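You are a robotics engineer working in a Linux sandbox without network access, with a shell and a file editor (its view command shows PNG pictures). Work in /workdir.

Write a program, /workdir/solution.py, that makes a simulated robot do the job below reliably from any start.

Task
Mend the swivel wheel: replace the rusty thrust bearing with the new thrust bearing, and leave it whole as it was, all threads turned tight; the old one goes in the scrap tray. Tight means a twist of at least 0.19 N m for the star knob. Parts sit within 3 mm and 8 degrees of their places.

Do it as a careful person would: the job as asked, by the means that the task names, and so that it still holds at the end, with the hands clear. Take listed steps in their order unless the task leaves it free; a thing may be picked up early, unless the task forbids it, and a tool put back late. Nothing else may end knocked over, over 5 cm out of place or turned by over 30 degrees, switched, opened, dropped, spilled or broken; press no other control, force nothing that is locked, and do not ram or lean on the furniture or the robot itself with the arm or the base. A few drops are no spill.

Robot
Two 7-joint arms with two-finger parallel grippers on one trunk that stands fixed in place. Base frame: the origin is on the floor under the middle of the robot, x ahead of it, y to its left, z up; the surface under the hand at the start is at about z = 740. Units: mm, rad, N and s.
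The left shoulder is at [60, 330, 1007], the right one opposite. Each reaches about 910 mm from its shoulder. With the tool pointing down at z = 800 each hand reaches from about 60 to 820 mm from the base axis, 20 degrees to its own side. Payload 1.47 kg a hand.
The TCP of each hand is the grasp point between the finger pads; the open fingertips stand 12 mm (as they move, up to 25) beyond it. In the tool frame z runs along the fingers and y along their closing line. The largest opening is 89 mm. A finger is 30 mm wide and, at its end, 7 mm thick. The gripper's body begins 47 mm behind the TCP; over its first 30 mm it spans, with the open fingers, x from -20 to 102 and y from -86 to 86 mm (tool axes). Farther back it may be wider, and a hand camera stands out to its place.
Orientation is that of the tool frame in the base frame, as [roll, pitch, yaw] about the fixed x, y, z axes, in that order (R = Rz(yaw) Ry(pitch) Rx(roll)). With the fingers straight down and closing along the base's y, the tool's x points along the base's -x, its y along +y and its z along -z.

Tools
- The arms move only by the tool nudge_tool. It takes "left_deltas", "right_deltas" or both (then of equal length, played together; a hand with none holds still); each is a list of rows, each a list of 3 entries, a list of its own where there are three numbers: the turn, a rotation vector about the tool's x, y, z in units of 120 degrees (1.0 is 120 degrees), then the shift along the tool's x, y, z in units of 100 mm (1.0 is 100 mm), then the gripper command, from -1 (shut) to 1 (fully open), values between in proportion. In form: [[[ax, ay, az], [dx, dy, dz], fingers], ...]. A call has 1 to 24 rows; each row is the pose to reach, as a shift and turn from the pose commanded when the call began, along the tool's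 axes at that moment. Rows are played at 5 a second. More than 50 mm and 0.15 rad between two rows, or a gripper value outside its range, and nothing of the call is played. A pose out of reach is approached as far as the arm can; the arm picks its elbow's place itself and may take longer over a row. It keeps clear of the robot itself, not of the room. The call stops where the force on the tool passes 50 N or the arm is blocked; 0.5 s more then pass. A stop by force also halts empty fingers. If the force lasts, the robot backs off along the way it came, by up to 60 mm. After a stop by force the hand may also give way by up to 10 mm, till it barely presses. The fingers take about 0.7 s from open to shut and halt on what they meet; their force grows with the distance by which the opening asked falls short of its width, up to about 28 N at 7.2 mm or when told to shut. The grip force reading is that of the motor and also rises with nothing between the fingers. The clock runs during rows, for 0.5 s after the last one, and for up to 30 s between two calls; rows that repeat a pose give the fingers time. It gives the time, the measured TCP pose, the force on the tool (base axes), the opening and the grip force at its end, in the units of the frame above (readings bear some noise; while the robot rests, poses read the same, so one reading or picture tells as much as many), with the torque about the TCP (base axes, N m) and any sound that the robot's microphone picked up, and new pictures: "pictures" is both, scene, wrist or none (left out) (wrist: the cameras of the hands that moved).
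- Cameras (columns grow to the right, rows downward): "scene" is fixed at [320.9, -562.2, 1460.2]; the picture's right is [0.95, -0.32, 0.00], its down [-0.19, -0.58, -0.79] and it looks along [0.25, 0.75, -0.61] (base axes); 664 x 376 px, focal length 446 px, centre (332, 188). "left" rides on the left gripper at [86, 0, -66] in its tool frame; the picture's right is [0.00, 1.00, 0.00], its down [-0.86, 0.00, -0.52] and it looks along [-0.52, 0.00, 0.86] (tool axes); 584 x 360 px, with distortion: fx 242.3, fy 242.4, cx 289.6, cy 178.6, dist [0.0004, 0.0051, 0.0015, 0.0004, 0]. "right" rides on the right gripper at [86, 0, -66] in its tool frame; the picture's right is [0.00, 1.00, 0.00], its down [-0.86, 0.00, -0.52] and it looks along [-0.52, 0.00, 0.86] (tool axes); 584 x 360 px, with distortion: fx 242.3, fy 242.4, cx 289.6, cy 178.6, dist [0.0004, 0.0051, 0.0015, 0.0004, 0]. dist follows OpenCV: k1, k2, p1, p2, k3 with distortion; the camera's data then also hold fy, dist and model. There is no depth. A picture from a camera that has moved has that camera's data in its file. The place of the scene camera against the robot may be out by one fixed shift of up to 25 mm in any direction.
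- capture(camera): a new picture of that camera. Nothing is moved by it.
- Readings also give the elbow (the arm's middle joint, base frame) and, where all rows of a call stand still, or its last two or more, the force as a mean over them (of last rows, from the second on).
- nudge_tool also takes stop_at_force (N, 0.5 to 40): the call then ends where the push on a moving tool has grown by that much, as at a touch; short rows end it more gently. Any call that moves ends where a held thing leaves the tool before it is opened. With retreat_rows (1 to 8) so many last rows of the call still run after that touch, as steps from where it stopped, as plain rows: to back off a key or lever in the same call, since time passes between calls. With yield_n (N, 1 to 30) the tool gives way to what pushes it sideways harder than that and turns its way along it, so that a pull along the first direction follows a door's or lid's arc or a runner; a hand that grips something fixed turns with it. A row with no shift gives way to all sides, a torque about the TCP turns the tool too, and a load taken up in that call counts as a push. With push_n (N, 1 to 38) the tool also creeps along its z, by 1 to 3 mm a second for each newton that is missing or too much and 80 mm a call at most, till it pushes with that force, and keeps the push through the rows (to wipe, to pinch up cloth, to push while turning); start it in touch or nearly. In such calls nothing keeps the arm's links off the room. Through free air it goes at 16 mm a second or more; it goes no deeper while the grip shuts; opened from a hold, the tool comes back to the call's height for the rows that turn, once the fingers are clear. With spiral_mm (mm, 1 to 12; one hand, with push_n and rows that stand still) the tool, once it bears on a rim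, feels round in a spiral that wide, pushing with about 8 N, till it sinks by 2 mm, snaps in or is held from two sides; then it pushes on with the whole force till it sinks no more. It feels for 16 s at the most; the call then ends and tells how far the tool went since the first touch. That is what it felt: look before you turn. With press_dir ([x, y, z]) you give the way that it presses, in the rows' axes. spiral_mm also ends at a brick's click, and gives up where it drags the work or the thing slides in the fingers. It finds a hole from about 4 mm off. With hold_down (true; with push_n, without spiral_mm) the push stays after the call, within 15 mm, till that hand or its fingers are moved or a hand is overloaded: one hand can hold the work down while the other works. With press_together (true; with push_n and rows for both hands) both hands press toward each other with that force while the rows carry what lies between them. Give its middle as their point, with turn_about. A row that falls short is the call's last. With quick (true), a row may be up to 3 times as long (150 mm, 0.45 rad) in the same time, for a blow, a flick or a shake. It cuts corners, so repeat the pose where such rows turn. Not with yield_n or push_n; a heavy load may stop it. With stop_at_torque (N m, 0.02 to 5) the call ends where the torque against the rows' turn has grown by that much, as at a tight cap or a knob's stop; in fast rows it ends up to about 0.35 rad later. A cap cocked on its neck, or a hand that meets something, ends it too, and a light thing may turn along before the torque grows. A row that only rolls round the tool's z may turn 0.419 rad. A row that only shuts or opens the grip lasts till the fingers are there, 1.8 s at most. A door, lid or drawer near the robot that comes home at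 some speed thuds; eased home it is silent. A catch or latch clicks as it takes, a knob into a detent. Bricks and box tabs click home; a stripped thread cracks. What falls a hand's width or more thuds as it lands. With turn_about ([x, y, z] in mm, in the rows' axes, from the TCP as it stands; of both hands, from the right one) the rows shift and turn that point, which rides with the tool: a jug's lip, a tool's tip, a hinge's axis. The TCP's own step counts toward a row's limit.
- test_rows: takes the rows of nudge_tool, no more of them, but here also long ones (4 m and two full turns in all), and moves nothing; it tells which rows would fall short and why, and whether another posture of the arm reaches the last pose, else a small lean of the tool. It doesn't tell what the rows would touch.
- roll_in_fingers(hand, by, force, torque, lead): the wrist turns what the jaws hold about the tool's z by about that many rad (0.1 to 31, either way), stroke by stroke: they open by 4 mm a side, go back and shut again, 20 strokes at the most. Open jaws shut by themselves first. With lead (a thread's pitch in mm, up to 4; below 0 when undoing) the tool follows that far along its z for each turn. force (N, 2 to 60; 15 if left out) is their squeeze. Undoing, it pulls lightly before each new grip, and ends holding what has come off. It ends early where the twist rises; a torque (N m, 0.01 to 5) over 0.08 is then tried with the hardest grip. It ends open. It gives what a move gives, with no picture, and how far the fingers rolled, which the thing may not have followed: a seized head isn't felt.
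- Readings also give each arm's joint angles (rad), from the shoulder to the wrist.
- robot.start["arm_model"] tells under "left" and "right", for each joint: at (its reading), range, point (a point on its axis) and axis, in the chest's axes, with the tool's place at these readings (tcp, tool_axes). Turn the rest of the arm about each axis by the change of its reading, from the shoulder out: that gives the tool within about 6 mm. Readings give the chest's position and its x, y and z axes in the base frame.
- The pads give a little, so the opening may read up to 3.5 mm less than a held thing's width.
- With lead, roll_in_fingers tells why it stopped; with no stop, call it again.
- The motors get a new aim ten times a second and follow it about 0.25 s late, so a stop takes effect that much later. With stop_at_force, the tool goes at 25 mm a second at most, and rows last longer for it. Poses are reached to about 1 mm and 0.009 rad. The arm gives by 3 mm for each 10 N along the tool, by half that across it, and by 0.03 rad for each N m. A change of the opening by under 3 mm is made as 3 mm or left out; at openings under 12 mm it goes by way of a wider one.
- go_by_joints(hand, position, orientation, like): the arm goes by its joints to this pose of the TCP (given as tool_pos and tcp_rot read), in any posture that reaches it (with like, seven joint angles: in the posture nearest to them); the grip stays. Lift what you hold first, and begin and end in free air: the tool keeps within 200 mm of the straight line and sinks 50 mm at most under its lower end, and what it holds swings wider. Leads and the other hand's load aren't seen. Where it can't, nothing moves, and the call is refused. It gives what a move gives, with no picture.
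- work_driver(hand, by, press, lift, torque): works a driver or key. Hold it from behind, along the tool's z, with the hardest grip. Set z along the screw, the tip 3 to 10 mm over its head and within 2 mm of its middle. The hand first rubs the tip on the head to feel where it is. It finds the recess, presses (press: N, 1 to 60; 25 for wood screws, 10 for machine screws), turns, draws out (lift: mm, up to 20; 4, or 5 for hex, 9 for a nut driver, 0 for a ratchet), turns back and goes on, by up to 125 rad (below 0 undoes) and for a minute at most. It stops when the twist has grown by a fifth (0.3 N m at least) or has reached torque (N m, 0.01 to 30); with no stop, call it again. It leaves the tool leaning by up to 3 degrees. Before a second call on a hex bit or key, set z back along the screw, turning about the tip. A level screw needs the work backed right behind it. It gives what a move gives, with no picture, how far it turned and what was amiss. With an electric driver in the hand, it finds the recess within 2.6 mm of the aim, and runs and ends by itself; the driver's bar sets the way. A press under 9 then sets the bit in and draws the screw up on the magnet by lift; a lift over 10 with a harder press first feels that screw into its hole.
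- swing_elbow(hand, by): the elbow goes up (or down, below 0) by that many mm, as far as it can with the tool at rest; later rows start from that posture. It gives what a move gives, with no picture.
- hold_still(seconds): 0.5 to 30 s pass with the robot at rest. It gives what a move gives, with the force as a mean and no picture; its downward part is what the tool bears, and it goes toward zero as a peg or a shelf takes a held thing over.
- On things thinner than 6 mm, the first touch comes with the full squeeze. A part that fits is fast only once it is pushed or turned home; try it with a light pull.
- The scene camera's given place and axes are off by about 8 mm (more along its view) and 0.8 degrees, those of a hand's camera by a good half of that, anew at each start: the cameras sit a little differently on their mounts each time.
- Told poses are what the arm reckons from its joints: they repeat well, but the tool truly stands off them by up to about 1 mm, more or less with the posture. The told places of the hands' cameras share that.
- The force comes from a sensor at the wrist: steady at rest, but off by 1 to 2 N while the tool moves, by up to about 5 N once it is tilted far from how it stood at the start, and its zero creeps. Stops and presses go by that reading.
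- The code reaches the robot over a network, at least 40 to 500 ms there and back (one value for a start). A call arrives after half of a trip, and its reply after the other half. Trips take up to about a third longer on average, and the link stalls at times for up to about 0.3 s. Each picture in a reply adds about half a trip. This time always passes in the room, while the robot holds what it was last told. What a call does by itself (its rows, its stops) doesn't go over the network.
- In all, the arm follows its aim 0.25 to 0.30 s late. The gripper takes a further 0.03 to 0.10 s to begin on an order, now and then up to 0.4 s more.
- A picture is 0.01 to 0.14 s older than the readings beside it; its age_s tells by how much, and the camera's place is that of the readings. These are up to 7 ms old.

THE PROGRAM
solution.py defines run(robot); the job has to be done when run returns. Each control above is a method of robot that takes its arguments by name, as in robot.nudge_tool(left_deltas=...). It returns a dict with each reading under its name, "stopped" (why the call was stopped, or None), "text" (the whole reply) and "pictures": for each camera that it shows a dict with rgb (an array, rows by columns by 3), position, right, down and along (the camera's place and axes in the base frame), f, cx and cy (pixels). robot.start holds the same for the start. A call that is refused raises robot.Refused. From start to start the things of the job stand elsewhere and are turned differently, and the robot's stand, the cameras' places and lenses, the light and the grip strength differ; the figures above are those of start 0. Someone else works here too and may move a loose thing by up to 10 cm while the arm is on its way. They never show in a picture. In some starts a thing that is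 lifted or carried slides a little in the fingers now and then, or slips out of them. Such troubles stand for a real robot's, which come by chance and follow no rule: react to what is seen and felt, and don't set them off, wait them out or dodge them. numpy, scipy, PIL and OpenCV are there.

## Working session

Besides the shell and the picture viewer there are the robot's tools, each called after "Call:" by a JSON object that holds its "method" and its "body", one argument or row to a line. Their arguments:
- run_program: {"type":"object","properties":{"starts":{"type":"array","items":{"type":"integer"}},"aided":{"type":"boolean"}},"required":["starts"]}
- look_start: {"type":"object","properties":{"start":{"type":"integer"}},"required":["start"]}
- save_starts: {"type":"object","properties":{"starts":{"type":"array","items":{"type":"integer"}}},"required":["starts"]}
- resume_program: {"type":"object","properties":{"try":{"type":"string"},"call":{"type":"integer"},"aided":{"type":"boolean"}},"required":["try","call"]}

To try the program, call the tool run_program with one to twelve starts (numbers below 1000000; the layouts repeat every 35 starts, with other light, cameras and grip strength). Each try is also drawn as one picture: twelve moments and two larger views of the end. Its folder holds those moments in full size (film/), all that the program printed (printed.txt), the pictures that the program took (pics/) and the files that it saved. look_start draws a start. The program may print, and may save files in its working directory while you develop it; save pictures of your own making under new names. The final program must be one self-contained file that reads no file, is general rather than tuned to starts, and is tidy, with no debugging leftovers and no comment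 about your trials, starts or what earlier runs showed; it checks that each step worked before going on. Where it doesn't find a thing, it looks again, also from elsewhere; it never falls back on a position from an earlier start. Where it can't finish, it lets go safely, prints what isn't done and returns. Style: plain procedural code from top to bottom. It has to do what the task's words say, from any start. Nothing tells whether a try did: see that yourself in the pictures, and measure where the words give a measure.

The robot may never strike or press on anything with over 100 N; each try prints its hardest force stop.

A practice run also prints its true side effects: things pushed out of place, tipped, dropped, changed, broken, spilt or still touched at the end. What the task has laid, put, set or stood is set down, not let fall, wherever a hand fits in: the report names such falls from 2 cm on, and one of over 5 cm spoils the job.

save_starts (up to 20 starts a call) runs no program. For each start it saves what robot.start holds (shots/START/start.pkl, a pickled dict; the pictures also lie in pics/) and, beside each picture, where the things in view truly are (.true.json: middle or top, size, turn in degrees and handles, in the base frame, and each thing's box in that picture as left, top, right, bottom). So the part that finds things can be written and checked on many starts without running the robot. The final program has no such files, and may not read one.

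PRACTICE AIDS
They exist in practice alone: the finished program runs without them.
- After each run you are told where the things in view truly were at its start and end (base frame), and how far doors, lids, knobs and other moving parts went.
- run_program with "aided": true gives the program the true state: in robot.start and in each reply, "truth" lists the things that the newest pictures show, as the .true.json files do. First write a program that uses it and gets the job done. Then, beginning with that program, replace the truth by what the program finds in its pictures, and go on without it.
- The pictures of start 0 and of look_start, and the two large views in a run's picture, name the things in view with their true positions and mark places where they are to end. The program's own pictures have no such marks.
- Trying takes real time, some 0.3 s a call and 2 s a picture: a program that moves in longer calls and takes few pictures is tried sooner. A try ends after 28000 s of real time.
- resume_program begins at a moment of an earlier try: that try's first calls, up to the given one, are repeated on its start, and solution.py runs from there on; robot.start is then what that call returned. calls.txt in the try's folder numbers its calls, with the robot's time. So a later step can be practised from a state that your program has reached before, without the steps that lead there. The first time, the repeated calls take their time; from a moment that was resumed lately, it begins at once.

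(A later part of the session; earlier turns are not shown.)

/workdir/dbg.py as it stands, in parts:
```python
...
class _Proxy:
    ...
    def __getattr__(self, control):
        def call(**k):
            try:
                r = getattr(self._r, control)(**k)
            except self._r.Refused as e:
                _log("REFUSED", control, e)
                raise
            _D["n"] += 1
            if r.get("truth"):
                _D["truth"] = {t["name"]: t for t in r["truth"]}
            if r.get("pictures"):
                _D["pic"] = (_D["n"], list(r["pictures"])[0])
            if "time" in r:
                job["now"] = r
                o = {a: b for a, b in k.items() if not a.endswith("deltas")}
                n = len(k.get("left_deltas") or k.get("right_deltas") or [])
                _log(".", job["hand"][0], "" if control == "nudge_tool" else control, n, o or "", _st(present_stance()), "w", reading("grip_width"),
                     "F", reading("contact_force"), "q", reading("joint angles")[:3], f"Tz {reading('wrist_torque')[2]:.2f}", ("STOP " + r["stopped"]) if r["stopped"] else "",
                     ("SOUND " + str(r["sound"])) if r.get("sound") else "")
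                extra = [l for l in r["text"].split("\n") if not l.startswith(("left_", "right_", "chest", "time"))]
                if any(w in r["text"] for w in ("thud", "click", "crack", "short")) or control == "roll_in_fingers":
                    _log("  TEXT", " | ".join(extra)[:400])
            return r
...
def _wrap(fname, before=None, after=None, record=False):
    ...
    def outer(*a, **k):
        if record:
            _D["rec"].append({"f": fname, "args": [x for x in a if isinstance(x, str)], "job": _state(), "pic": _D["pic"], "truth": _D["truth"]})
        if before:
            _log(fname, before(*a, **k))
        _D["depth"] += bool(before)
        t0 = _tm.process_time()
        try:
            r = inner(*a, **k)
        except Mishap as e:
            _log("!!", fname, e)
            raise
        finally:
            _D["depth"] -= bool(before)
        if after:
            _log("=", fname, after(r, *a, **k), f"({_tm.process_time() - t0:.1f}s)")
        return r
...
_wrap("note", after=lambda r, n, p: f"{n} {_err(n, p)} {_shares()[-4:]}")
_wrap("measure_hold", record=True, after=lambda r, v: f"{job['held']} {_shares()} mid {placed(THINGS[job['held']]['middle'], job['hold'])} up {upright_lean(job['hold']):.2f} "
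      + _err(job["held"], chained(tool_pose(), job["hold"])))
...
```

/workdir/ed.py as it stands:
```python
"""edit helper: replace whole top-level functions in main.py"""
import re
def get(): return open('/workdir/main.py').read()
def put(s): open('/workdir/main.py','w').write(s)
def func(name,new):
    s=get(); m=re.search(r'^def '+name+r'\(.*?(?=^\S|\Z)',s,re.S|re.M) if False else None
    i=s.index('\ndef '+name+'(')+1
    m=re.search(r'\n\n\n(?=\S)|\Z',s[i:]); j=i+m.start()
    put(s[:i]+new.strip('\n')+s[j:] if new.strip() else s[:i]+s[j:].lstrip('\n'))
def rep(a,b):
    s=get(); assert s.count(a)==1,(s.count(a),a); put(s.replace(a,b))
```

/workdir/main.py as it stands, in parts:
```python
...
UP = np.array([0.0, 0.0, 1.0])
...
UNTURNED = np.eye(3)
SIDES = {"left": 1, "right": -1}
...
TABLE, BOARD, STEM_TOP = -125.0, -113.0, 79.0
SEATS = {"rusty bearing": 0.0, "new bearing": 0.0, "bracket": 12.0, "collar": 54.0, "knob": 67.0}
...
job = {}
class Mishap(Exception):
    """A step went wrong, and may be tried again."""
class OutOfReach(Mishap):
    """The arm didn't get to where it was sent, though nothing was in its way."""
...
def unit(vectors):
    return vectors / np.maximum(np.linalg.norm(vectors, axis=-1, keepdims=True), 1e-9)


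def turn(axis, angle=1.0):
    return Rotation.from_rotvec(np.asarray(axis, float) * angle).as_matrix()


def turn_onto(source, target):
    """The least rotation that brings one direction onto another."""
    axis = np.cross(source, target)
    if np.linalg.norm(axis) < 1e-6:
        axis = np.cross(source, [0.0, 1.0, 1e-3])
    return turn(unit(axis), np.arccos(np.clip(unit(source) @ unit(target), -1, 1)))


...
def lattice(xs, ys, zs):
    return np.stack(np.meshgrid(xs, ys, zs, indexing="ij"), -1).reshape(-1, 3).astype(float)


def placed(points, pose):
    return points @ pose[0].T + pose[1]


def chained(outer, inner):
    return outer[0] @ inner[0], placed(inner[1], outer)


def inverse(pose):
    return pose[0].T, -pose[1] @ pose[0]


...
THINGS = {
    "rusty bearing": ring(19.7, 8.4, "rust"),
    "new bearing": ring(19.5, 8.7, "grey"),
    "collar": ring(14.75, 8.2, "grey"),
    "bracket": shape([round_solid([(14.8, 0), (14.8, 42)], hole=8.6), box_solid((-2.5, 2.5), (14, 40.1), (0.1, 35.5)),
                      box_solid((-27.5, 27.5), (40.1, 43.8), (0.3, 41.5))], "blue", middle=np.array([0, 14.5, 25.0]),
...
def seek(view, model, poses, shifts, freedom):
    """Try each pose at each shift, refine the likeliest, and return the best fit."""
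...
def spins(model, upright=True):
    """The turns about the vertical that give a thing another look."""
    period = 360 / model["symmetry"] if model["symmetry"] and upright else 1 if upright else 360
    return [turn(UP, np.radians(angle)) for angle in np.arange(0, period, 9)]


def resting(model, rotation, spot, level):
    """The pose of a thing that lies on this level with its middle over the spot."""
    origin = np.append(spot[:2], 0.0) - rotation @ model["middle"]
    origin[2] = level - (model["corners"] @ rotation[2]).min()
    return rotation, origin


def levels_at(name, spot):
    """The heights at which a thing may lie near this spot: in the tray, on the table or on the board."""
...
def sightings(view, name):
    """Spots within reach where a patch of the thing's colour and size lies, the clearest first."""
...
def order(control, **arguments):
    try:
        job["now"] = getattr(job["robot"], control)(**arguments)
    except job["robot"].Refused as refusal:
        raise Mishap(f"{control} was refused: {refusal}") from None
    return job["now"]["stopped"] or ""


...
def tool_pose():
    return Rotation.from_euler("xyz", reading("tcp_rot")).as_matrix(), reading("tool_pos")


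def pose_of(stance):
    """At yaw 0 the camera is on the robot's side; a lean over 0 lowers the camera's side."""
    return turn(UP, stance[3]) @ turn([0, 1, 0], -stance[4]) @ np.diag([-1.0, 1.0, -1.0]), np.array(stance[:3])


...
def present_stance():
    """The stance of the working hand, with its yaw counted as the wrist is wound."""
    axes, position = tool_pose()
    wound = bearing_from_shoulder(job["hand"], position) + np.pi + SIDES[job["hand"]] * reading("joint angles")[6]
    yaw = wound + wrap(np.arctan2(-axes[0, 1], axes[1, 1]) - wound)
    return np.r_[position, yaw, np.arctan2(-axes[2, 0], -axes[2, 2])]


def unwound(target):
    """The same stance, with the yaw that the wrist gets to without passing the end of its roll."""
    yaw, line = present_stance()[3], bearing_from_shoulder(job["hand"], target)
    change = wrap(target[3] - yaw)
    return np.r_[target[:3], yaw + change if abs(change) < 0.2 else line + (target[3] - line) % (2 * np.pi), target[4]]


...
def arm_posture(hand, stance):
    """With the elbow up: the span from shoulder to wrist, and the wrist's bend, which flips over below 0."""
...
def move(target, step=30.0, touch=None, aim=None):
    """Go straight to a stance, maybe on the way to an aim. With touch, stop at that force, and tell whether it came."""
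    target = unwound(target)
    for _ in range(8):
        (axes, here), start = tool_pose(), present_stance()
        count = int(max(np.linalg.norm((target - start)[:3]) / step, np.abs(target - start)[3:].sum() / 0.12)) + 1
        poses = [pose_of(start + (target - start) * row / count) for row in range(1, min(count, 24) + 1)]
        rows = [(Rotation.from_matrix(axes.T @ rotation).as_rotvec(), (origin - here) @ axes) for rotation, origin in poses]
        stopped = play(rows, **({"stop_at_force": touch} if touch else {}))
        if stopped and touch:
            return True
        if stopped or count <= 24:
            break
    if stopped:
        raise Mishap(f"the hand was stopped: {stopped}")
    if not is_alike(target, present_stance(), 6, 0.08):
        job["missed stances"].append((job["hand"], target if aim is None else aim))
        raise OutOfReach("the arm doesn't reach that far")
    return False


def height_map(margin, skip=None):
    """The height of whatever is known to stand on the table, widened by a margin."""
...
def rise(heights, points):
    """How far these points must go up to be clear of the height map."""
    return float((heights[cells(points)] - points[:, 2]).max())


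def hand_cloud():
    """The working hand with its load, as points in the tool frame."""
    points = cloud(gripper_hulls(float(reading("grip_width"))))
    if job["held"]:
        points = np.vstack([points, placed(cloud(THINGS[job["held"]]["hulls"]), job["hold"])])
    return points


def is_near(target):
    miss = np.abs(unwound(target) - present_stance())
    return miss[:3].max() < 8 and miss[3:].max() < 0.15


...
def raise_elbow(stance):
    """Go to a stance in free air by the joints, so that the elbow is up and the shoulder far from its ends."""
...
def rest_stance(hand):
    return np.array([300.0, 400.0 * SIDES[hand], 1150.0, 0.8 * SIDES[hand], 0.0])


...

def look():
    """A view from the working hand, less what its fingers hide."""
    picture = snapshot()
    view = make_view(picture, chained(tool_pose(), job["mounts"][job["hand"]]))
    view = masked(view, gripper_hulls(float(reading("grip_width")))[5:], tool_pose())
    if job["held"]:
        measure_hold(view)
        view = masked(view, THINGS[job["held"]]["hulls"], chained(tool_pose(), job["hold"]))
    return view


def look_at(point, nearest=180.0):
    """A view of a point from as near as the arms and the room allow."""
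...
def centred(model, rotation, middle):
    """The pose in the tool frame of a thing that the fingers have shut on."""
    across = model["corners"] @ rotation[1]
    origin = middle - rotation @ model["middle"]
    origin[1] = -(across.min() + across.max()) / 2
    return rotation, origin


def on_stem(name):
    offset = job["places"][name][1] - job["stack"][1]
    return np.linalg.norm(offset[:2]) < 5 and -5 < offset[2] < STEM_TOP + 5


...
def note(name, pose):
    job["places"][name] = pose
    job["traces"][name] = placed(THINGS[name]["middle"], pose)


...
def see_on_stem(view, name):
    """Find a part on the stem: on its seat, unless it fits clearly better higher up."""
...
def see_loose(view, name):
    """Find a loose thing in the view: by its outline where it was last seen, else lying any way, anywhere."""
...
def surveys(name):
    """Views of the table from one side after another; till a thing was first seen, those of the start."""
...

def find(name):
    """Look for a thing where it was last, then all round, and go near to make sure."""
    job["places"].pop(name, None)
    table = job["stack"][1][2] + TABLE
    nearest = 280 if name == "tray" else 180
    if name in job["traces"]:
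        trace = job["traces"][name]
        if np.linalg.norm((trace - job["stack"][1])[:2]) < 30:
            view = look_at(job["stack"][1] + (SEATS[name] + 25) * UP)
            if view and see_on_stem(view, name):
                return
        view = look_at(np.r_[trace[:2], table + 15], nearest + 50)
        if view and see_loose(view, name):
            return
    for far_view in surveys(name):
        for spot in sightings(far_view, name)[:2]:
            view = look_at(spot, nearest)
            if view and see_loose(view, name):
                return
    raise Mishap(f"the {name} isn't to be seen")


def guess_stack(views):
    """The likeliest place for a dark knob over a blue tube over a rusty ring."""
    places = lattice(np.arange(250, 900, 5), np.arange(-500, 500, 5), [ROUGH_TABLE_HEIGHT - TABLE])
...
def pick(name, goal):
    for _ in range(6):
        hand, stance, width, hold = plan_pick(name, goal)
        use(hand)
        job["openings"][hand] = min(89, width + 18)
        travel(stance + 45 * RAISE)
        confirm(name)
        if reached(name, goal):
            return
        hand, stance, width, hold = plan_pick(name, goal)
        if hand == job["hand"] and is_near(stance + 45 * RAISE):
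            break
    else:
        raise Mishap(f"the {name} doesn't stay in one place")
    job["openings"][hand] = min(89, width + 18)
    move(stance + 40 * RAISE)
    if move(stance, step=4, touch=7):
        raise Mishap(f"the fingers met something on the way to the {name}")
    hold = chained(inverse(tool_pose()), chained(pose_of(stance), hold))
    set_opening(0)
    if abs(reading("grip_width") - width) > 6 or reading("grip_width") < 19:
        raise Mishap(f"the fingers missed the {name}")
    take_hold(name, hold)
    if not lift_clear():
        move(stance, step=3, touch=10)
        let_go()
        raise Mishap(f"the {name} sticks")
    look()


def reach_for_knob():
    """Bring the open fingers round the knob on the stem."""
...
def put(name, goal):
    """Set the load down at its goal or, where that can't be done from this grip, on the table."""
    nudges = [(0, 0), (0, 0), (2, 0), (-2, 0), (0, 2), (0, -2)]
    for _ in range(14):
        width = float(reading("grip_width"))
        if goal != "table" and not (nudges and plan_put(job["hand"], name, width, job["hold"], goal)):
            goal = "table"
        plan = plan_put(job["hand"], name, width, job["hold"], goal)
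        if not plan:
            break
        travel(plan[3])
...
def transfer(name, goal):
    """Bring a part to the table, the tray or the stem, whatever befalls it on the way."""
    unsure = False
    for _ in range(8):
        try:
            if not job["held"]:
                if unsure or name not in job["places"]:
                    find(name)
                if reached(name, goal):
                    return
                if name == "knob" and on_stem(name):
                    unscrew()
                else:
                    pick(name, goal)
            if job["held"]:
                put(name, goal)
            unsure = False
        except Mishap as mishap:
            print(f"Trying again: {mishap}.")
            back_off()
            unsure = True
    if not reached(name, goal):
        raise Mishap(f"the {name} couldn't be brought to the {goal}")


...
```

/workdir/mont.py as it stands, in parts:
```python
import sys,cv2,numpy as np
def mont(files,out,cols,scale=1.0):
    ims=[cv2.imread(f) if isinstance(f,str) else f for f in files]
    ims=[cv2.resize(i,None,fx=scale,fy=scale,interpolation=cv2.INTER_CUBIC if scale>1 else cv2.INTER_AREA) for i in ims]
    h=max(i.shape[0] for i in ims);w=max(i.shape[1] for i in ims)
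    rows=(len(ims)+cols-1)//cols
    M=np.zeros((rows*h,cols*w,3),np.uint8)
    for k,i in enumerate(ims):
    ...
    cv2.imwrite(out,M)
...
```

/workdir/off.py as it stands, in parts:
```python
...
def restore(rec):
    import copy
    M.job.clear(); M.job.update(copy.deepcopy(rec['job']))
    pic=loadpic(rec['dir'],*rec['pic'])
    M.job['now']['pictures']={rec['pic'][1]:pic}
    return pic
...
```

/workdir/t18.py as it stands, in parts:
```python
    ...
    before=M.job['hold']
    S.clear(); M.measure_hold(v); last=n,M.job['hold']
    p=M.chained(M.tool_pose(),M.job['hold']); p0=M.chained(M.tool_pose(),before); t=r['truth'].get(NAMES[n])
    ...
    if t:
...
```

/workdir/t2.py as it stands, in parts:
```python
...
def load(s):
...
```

```bash
cd /workdir && python3 - <<'EOF'
from ed import *
func('travel','''
def follow_route(target):
    """Go straight up, over all that is in the way like a taut string, and straight down, with the wrist kept bent."""
    heights, points = np.maximum(height_map(14), job["stack"][1][2] + TABLE + 30), hand_cloud()
    path = np.linspace(present_stance(), unwound(target), 30)
    for stance in path[1:-1]:
        while arm_posture(job["hand"], stance)[1] < 0.15 and abs(stance[4]) > 0.1:
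            stance[4] *= 0.9
    clear = [stance[2] + 11 + rise(heights, placed(points, pose_of(stance))) for stance in path]
    clear = [max(clear[max(0, index - 1):index + 2]) for index in range(len(path))]
    lifts = np.maximum(0, clear - path[:, 2])
    path[:, 2] += lifts
    if lifts[0] > 2:
        move(path[0], aim=target)
    while len(path) > 1:
        cuts = [np.linspace(path[0], path[end], end + 1) - path[:end + 1] for end in range(1, len(path))]
        path = path[max(len(cut) - 1 for cut in cuts if cut[:, 2].min() > -3 and np.abs(cut[:, 4]).max() < 0.08):]
        move(path[0], aim=target)
    if lifts[-1] > 0:
        move(target)


def is_contorted():
    swing, _, swivel, _, twist, bend, _ = reading("joint angles")
    return abs(swing) > 2.2 or abs(swivel) > 1.8 or abs(twist) > 2.1 or bend < 0


def travel(target):
    """Go to a stance; an arm that has wound itself up is first set right in free air."""
    if is_contorted():
        rest = rest_stance(job["hand"])
        try:
            follow_route(np.r_[rest[:3], present_stance()[3:]])
        except OutOfReach:
            move(np.r_[present_stance()[:2], rest[2] - 70, present_stance()[3:]])
        raise_elbow(rest)
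    if is_near(target):
        move(target)
        return
    _, tilt, swivel, elbow, *_ = reading("joint angles")
    if abs(swivel) > 1 and tilt > 0 and elbow < 1.9:
        order("swing_elbow", hand=job["hand"], by=200)
    follow_route(target)
''')
rep('''        job["missed stances"].append((job["hand"], target if aim is None else aim))
''','''        if not is_contorted():
            job["missed stances"].append((job["hand"], target if aim is None else aim))
''')
rep('''def look():
    """A view from the working hand, less what its fingers hide."""''','''def look(knocked=False):
    """A view from the working hand, less what its fingers and its load hide."""''')
rep("        measure_hold(view)\n","        measure_hold(view, knocked)\n")
func('measure_hold','''
def measure_hold(view, knocked):
    """Bring up to date how the load sits in the fingers: unless knocked, it has likely only slid down, if at all."""
    name = job["held"]
    model, level = THINGS[name], pose_of([0, 0, 0, 0, present_stance()[4]])
    view = {**view, "camera": chained(level, job["mounts"][job["hand"]])}
    if name != "knob":
        view["free"] = np.ones_like(view["free"])
    hold = chained(level, job["hold"])
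    middle = placed(model["middle"], hold)
    turned = [hold[0] @ spin for spin in (spins(model) if name == "knob" else [UNTURNED])]
    aside, tipped, fits = np.arange(-8, 8.1), np.arange(-0.9, 0.91, 0.1), [(0.25, hold)]
    for doubt, tilts, sideways, give, tip in ((0, [0], [0], 0.2, 0.002), (0.2, [0], aside, 2, 0.002), (0.28, tipped, aside, 2, 0.1)):
        poses = [centred(model, turn([0, 1, 0], tilt) @ way, middle) for tilt in tilts for way in turned]
        freedom = [give, 0.5, 3, 0.003, tip, 0.2 if name == "knob" else 0.01]
        pose, share = seek(view, model, poses, lattice(sideways, [0], np.arange(-14, 8.1 if knocked else 2.1)), freedom)
        fits.append((share - doubt * (0.3 if knocked else 1), pose))
    job["hold"] = chained(inverse(level), max(fits, key=lambda entry: entry[0])[1])
''')
rep('''            raise Mishap(f"the {name} sticks")
        look()
    raise Mishap(f"there is nowhere''','''            raise Mishap(f"the {name} sticks")
        look(knocked=True)
    raise Mishap(f"there is nowhere''')
rep("nudges = [(0, 0), (0, 0), (2, 0), (-2, 0), (0, 2), (0, -2)]","nudges = [(0, 0), (0, 0), (1.5, 1.5), (-1.5, -1.5)] if name == \"knob\" else [(0, 0), (0, 0)]")
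func('find','''
def find(name):
    """Look for a thing where it was last and on the stem, then all round, and go near to make sure."""
    job["places"].pop(name, None)
    nearest = 280 if name == "tray" else 180
    if name in job["traces"]:
        trace = job["traces"][name]
        from_stem = np.linalg.norm((trace - job["stack"][1])[:2])
        for at_stem in (True, False) if from_stem < 60 else (False, True):
            if not at_stem:
                view = look_at(np.r_[trace[:2], job["stack"][1][2] + TABLE + 15], nearest + 50)
                if view and see_loose(view, name):
                    return
            elif name in SEATS:
                view = look_at(job["stack"][1] + (SEATS[name] + 25) * UP)
                if view and see_on_stem(view, name):
                    return
    for far_view in surveys(name):
        for spot in sightings(far_view, name)[:2]:
            view = look_at(spot, nearest)
            if view and see_loose(view, name):
                return
    raise Mishap(f"the {name} isn't to be seen")
''')
rep('''    unsure = False
    for _ in range(8):''','''    unsure = False
    for _ in range(14):''')
s=open('dbg.py').read()
s=s.replace('after=lambda r, v: f"{job[\'held\']}','after=lambda r, v, k: f"{job[\'held\']}').replace('reading("joint angles")[:3]','reading("joint angles")[:6]')
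s=s.replace('"args": [x for x in a if isinstance(x, str)]','"args": [x for x in a if isinstance(x, (str, bool))]')
open('dbg.py','w').write(s)
s=open('t18.py').read().replace("M.measure_hold(v)","M.measure_hold(v,*(r['args'] or [False]))"); open('t18.py','w').write(s)
s=open('off.py').read().replace("M.job.update(copy.deepcopy(rec['job']))","M.job.update({'missed stances':[],**copy.deepcopy(rec['job'])})"); open('off.py','w').write(s)
EOF
cat > sim.py <<'EOF'
"""kinematic stub: planning over all layouts / random drops, no vision"""
import main as M, numpy as np, json, glob, sys
from scipy.spatial.transform import Rotation
np.set_printoptions(precision=1,suppress=True,linewidth=200)
J=M.job; S={}; LOG=[]
def st(s): return f"[{s[0]:.0f} {s[1]:.0f} {s[2]:.0f} y{np.degrees(s[3])%360:.0f} l{s[4]:.2f}]"
M.present_stance=lambda: S[J['hand']].copy()
M.tool_pose=lambda: M.pose_of(S[J['hand']])
def reading(n):
    if n=='joint angles': return np.array([0,0,0,1,0,1,0.])
    if n=='grip_width': return np.array(S['w'] if J['openings'][J['hand']]==0 else J['openings'][J['hand']])
    return np.zeros(3)
M.reading=reading
def move(target,step=30,touch=None,aim=None):
    target=M.unwound(target); h=J['hand']
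    for s in np.linspace(S[h],target,12):
        sp,b=M.arm_posture(h,s); S['minb']=min(S['minb'],b); S['minsp']=min(S['minsp'],sp)
        if sp>652:
            J['missed stances'].append((h,target if aim is None else aim)); LOG.append('OOR'+st(s)); raise M.OutOfReach('far')
        S[h]=s
    S['n']+=1
    return False
M.move=move
M.play=lambda *a,**k:''
M.look=lambda **k:None
M.confirm=lambda n:None
M.see_loose=lambda v,n:True
M.find=lambda n:None
M.raise_elbow=lambda s:S.__setitem__(J['hand'],s)
M.print=lambda *a:LOG.append('!'+a[0][14:40])
pp=M.plan_pick
def plan_pick(n,g):
    r=pp(n,g); S['w']=r[2]; return r
M.plan_pick=plan_pick
th=M.take_hold
def take_hold(n,h): LOG.append(f"{n[:3]}:{J['hand'][0]}{st(S[J['hand']])}"); th(n,h)
M.take_hold=take_hold
def lower(name,goal,landing,lowest,hover):
    move(landing); LOG.append(f">{goal[:2]}{st(landing)}"); return True
M.lower=lower
lg=M.let_go
def let_go():
    n=J['held']; lg()
    if n and not M.on_stem(n):
        R,o=J['places'][n]; m=M.THINGS[n]
        down=max((M.unit(np.array(d,float)) for d in m['rests']),key=lambda d:-(R@d)[2])
        if m['symmetry']!=1 and abs(down[2])<0.9 or m['symmetry']!=1 and abs(R[2,2])<0.6:
            r=-R[2].copy(); r[2]=0; down=M.unit(r)*np.hypot(*M.unit(np.array(m['rests'][-1],float))[:2])+M.UP*M.unit(np.array(m['rests'][-1],float))[2]
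        elif m['symmetry']==0: down=-M.UP*np.sign(R[2,2])
        R=M.turn_onto(R@down,-M.UP)@R
        if m['symmetry']==0 and R[2,2]<-0.9: R=np.eye(3)
        mid=J['traces'][n]; M.note(n,M.resting(m,R,mid,M.levels_at(n,mid)[-1]))
M.let_go=let_go
def unscrew():
    M.reach_for_knob(); S['w']=44; M.take_hold('knob',M.chained(M.inverse(M.tool_pose()),J['places']['knob'])); move(M.present_stance()+M.RAISE*30)
M.unscrew=unscrew
def setup(s):
    T={t['name']:t for f in glob.glob(f'shots/{s}/pics/*.true.json') for t in (lambda j: j if isinstance(j,list) else j.get('things',j))(json.load(open(f)))}
    X,Y=T['star knob']['centre'][:2]; o=np.array([X,Y,865.]); I=np.eye(3)
    J.clear(); J.update({'held':None,'stack':(I,o),'places':{},'traces':{},'mounts':{'left':1,'right':1},'taken spots':[],'missed stances':[],'openings':{'left':89,'right':89},
        'shoulders':{'left':np.array([60,330,1007.]),'right':np.array([60,-330,1007.])}})
    J['hand']=J['main']=min(M.SIDES,key=lambda h:np.linalg.norm(o-J['shoulders'][h])+10*M.SIDES[h])
    for n in ('rusty bearing','bracket','collar','knob'): M.note(n,(I,o+M.SEATS[n]*M.UP))
    M.note('tray',(I,np.array([X,Y-225,752.]))); M.note('new bearing',(I,np.array(T['new thrust bearing']['centre'])-[0,0,6]))
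    for h in M.SIDES: S[h]=M.rest_stance(h)
    S.update(minb=9,minsp=999,n=0); LOG.clear()
    return X,Y
STEPS=[("knob", "table"), ("collar", "table"), ("bracket", "table"), ("rusty bearing", "tray"),("new bearing", "stem"), ("bracket", "stem"), ("collar", "stem"), ("knob", "stem")]
if __name__=='__main__':
    for s in map(int,sys.argv[1:]) if len(sys.argv)>1 else range(35):
        X,Y=setup(s); out=[]
        try:
            for step in STEPS:
                LOG.clear(); M.transfer(*step)
                if 'bearing' in step[0] or len(LOG)>2: out.append(' '.join(LOG))
        except M.Mishap as e: out.append(f'FAIL {e} {LOG[:6]}')
        print(s,X,Y,f"b{S['minb']:.2f} s{S['minsp']:.0f}",' | '.join(out),flush=True)
EOF
(python3 sim.py $(seq 0 17) > /tmp/a.txt 2>&1 & python3 sim.py $(seq 18 34) > /tmp/b.txt 2>&1; wait); cat /tmp/a.txt /tmp/b.txt | cut -c1-330
```

```text
0 575.0 100.0 b0.40 s279 rus:l[570 95 895 y225 l-0.78] >tr[570 -130 786 y225 l-0.78] | new:l[594 264 779 y225 l0.00] >st[575 100 891 y225 l0.00]
1 575.0 0.0 b0.14 s327 rus:r[569 3 895 y150 l-0.78] >tr[580 -230 786 y315 l-0.78] | new:r[510 0 782 y0 l0.30] >st[580 -1 895 y345 l0.30]
2 575.0 50.0 b0.40 s296 rus:l[570 45 895 y225 l-0.78] >tr[568 -177 786 y195 l-0.78] | new:l[610 136 782 y225 l0.30] >st[572 47 894 y225 l0.30]
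3 575.0 100.0 b0.40 s279 rus:l[570 95 895 y225 l-0.78] >tr[570 -130 786 y225 l-0.78] | new:l[575 168 782 y270 l0.30] >st[575 97 894 y270 l0.30]
4 575.0 100.0 b0.40 s279 rus:l[570 95 895 y225 l-0.78] >tr[570 -130 786 y225 l-0.78] | new:l[493 186 779 y90 l0.00] >st[575 100 891 y90 l0.00]
5 625.0 50.0 b0.43 s349 rus:l[620 45 895 y225 l-0.78] >tr[618 -177 786 y195 l-0.78] | new:l[516 201 779 y195 l0.00] >st[625 50 891 y195 l0.00]
6 575.0 -50.0 b0.12 s305 rus:r[570 -45 895 y135 l-0.78] >tr[580 -280 786 y315 l-0.78] | new:r[610 85 779 y315 l0.00] >st[575 -50 891 y315 l0.00]
7 675.0 50.0 b0.37 s377 rus:l[672 49 896 y195 l-0.60] >tr[672 -174 786 y165 l-0.60] | new:l[698 239 779 y165 l0.00] >st[675 50 891 y165 l0.00]
8 675.0 50.0 b0.37 s377 rus:l[672 49 896 y195 l-0.60] >tr[672 -174 786 y165 l-0.60] | new:l[609 54 782 y360 l0.30] >st[680 51 895 y15 l0.30]
9 675.0 -50.0 b0.25 s377 rus:r[672 -49 896 y165 l-0.60] >tr[674 -278 786 y255 l-0.60] | new:r[688 42 782 y135 l-0.78] >st[670 -45 895 y135 l-0.78]
10 575.0 -50.0 b0.12 s305 rus:r[570 -45 895 y135 l-0.78] >tr[580 -280 786 y315 l-0.78] | new:r[571 16 782 y270 l0.30] >st[575 -53 894 y270 l0.30]
11 625.0 0.0 b0.13 s368 rus:r[619 3 895 y150 l-0.78] >tr[625 -232 786 y270 l-0.78] | new:r[517 56 779 y345 l0.00] >st[625 0 891 y345 l0.00]
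12 625.0 150.0 b0.43 s340 rus:l[620 145 895 y225 l-0.78] >tr[620 -80 786 y225 l-0.78] | new:l[553 285 779 y225 l0.00] >st[625 150 891 y225 l0.00]
13 575.0 0.0 b0.14 s327 rus:r[569 3 895 y150 l-0.78] >tr[580 -230 786 y315 l-0.78] | new:r[501 -62 782 y0 l0.30] >st[576 0 894 y0 l0.30]
14 575.0 50.0 b0.40 s296 rus:l[570 45 895 y225 l-0.78] >tr[568 -177 786 y195 l-0.78] | new:l[479 252 779 y195 l0.00] >st[575 50 891 y195 l0.00]
15 575.0 50.0 b0.40 s296 rus:l[570 45 895 y225 l-0.78] >tr[568 -177 786 y195 l-0.78] | new:l[559 235 779 y195 l0.00] >st[575 50 891 y195 l0.00]
16 575.0 50.0 b0.40 s287 rus:l[570 45 895 y225 l-0.78] >tr[568 -177 786 y195 l-0.78] | new:l[472 128 779 y195 l0.00] >st[575 50 891 y195 l0.00]
17 575.0 150.0 b0.43 s295 rus:l[570 145 895 y225 l-0.78] >tr[570 -80 786 y225 l-0.78] | new:l[602 323 779 y225 l0.00] >st[575 150 891 y225 l0.00]
18 575.0 0.0 b0.14 s327 rus:r[569 3 895 y150 l-0.78] >tr[580 -230 786 y315 l-0.78] | new:r[507 -12 782 y0 l0.30] >st[580 -1 895 y345 l0.30]
19 575.0 0.0 b0.14 s327 rus:r[569 3 895 y150 l-0.78] >tr[580 -230 786 y315 l-0.78] | new:r[557 67 782 y270 l0.30] >st[575 -1 894 y285 l0.30]
20 575.0 100.0 b0.40 s279 rus:l[570 95 895 y225 l-0.78] >tr[570 -130 786 y225 l-0.78] | new:l[532 321 779 y225 l0.00] >st[575 100 891 y225 l0.00]
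21 625.0 150.0 b0.43 s309 rus:l[620 145 895 y225 l-0.78] >tr[620 -80 786 y225 l-0.78] | new:l[441 275 767 y225 l0.00] >st[625 150 891 y225 l0.00]
22 675.0 150.0 b0.31 s387 rus:l[670 145 895 y225 l-0.78] >tr[669 -78 786 y210 l-0.78] | new:l[588 114 782 y15 l0.30] >st[680 151 894 y15 l0.30]
23 575.0 -50.0 b0.12 s305 rus:r[570 -45 895 y135 l-0.78] >tr[580 -280 786 y315 l-0.78] | new:r[500 -70 782 y0 l0.30] >st[578 -51 894 y345 l0.30]
24 625.0 50.0 b0.43 s349 rus:l[620 45 895 y225 l-0.78] >tr[618 -177 786 y195 l-0.78] | new:l[551 193 779 y195 l0.00] >st[625 50 891 y195 l0.00]
25 625.0 0.0 b0.13 s368 rus:r[619 3 895 y150 l-0.78] >tr[625 -232 786 y270 l-0.78] | new:r[516 136 779 y240 l0.00] >st[625 -0 891 y240 l0.00]
26 625.0 100.0 b0.45 s326 rus:l[620 95 895 y225 l-0.78] >tr[619 -128 786 y210 l-0.78] | new:l[641 297 779 y210 l0.00] >st[625 100 891 y210 l0.00]
27 675.0 100.0 b0.37 s374 rus:l[670 95 895 y225 l-0.78] >tr[668 -127 786 y195 l-0.78] | new:l[592 174 779 y180 l0.00] >st[675 100 891 y180 l0.00]
28 575.0 50.0 b0.40 s296 rus:l[570 45 895 y225 l-0.78] >tr[568 -177 786 y195 l-0.78] | new:l[569 201 779 y195 l0.00] >st[575 50 891 y195 l0.00]
29 575.0 -50.0 b0.12 s305 rus:r[570 -45 895 y135 l-0.78] >tr[580 -280 786 y315 l-0.78] | new:r[606 20 782 y270 l0.30] >st[575 -55 894 y270 l0.30]
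30 575.0 100.0 b0.40 s279 rus:l[570 95 895 y225 l-0.78] >tr[570 -130 786 y225 l-0.78] | new:l[502 268 779 y225 l0.00] >st[575 100 891 y225 l0.00]
31 625.0 0.0 b0.13 s368 rus:r[619 3 895 y150 l-0.78] >tr[625 -232 786 y270 l-0.78] | new:r[562 160 779 y270 l0.00] >st[625 0 891 y270 l0.00]
32 625.0 100.0 b0.45 s326 rus:l[620 95 895 y225 l-0.78] >tr[619 -128 786 y210 l-0.78] | new:l[651 217 779 y210 l0.00] >st[625 100 891 y210 l0.00]
33 575.0 50.0 b0.40 s287 rus:l[570 45 895 y225 l-0.78] >tr[568 -177 786 y195 l-0.78] | new:l[472 151 779 y195 l0.00] >st[575 50 891 y195 l0.00]
34 575.0 100.0 b0.40 s279 rus:l[570 95 895 y225 l-0.78] >tr[570 -130 786 y225 l-0.78] | new:l[613 170 782 y255 l0.30] >st[574 95 894 y255 l0.30]
```

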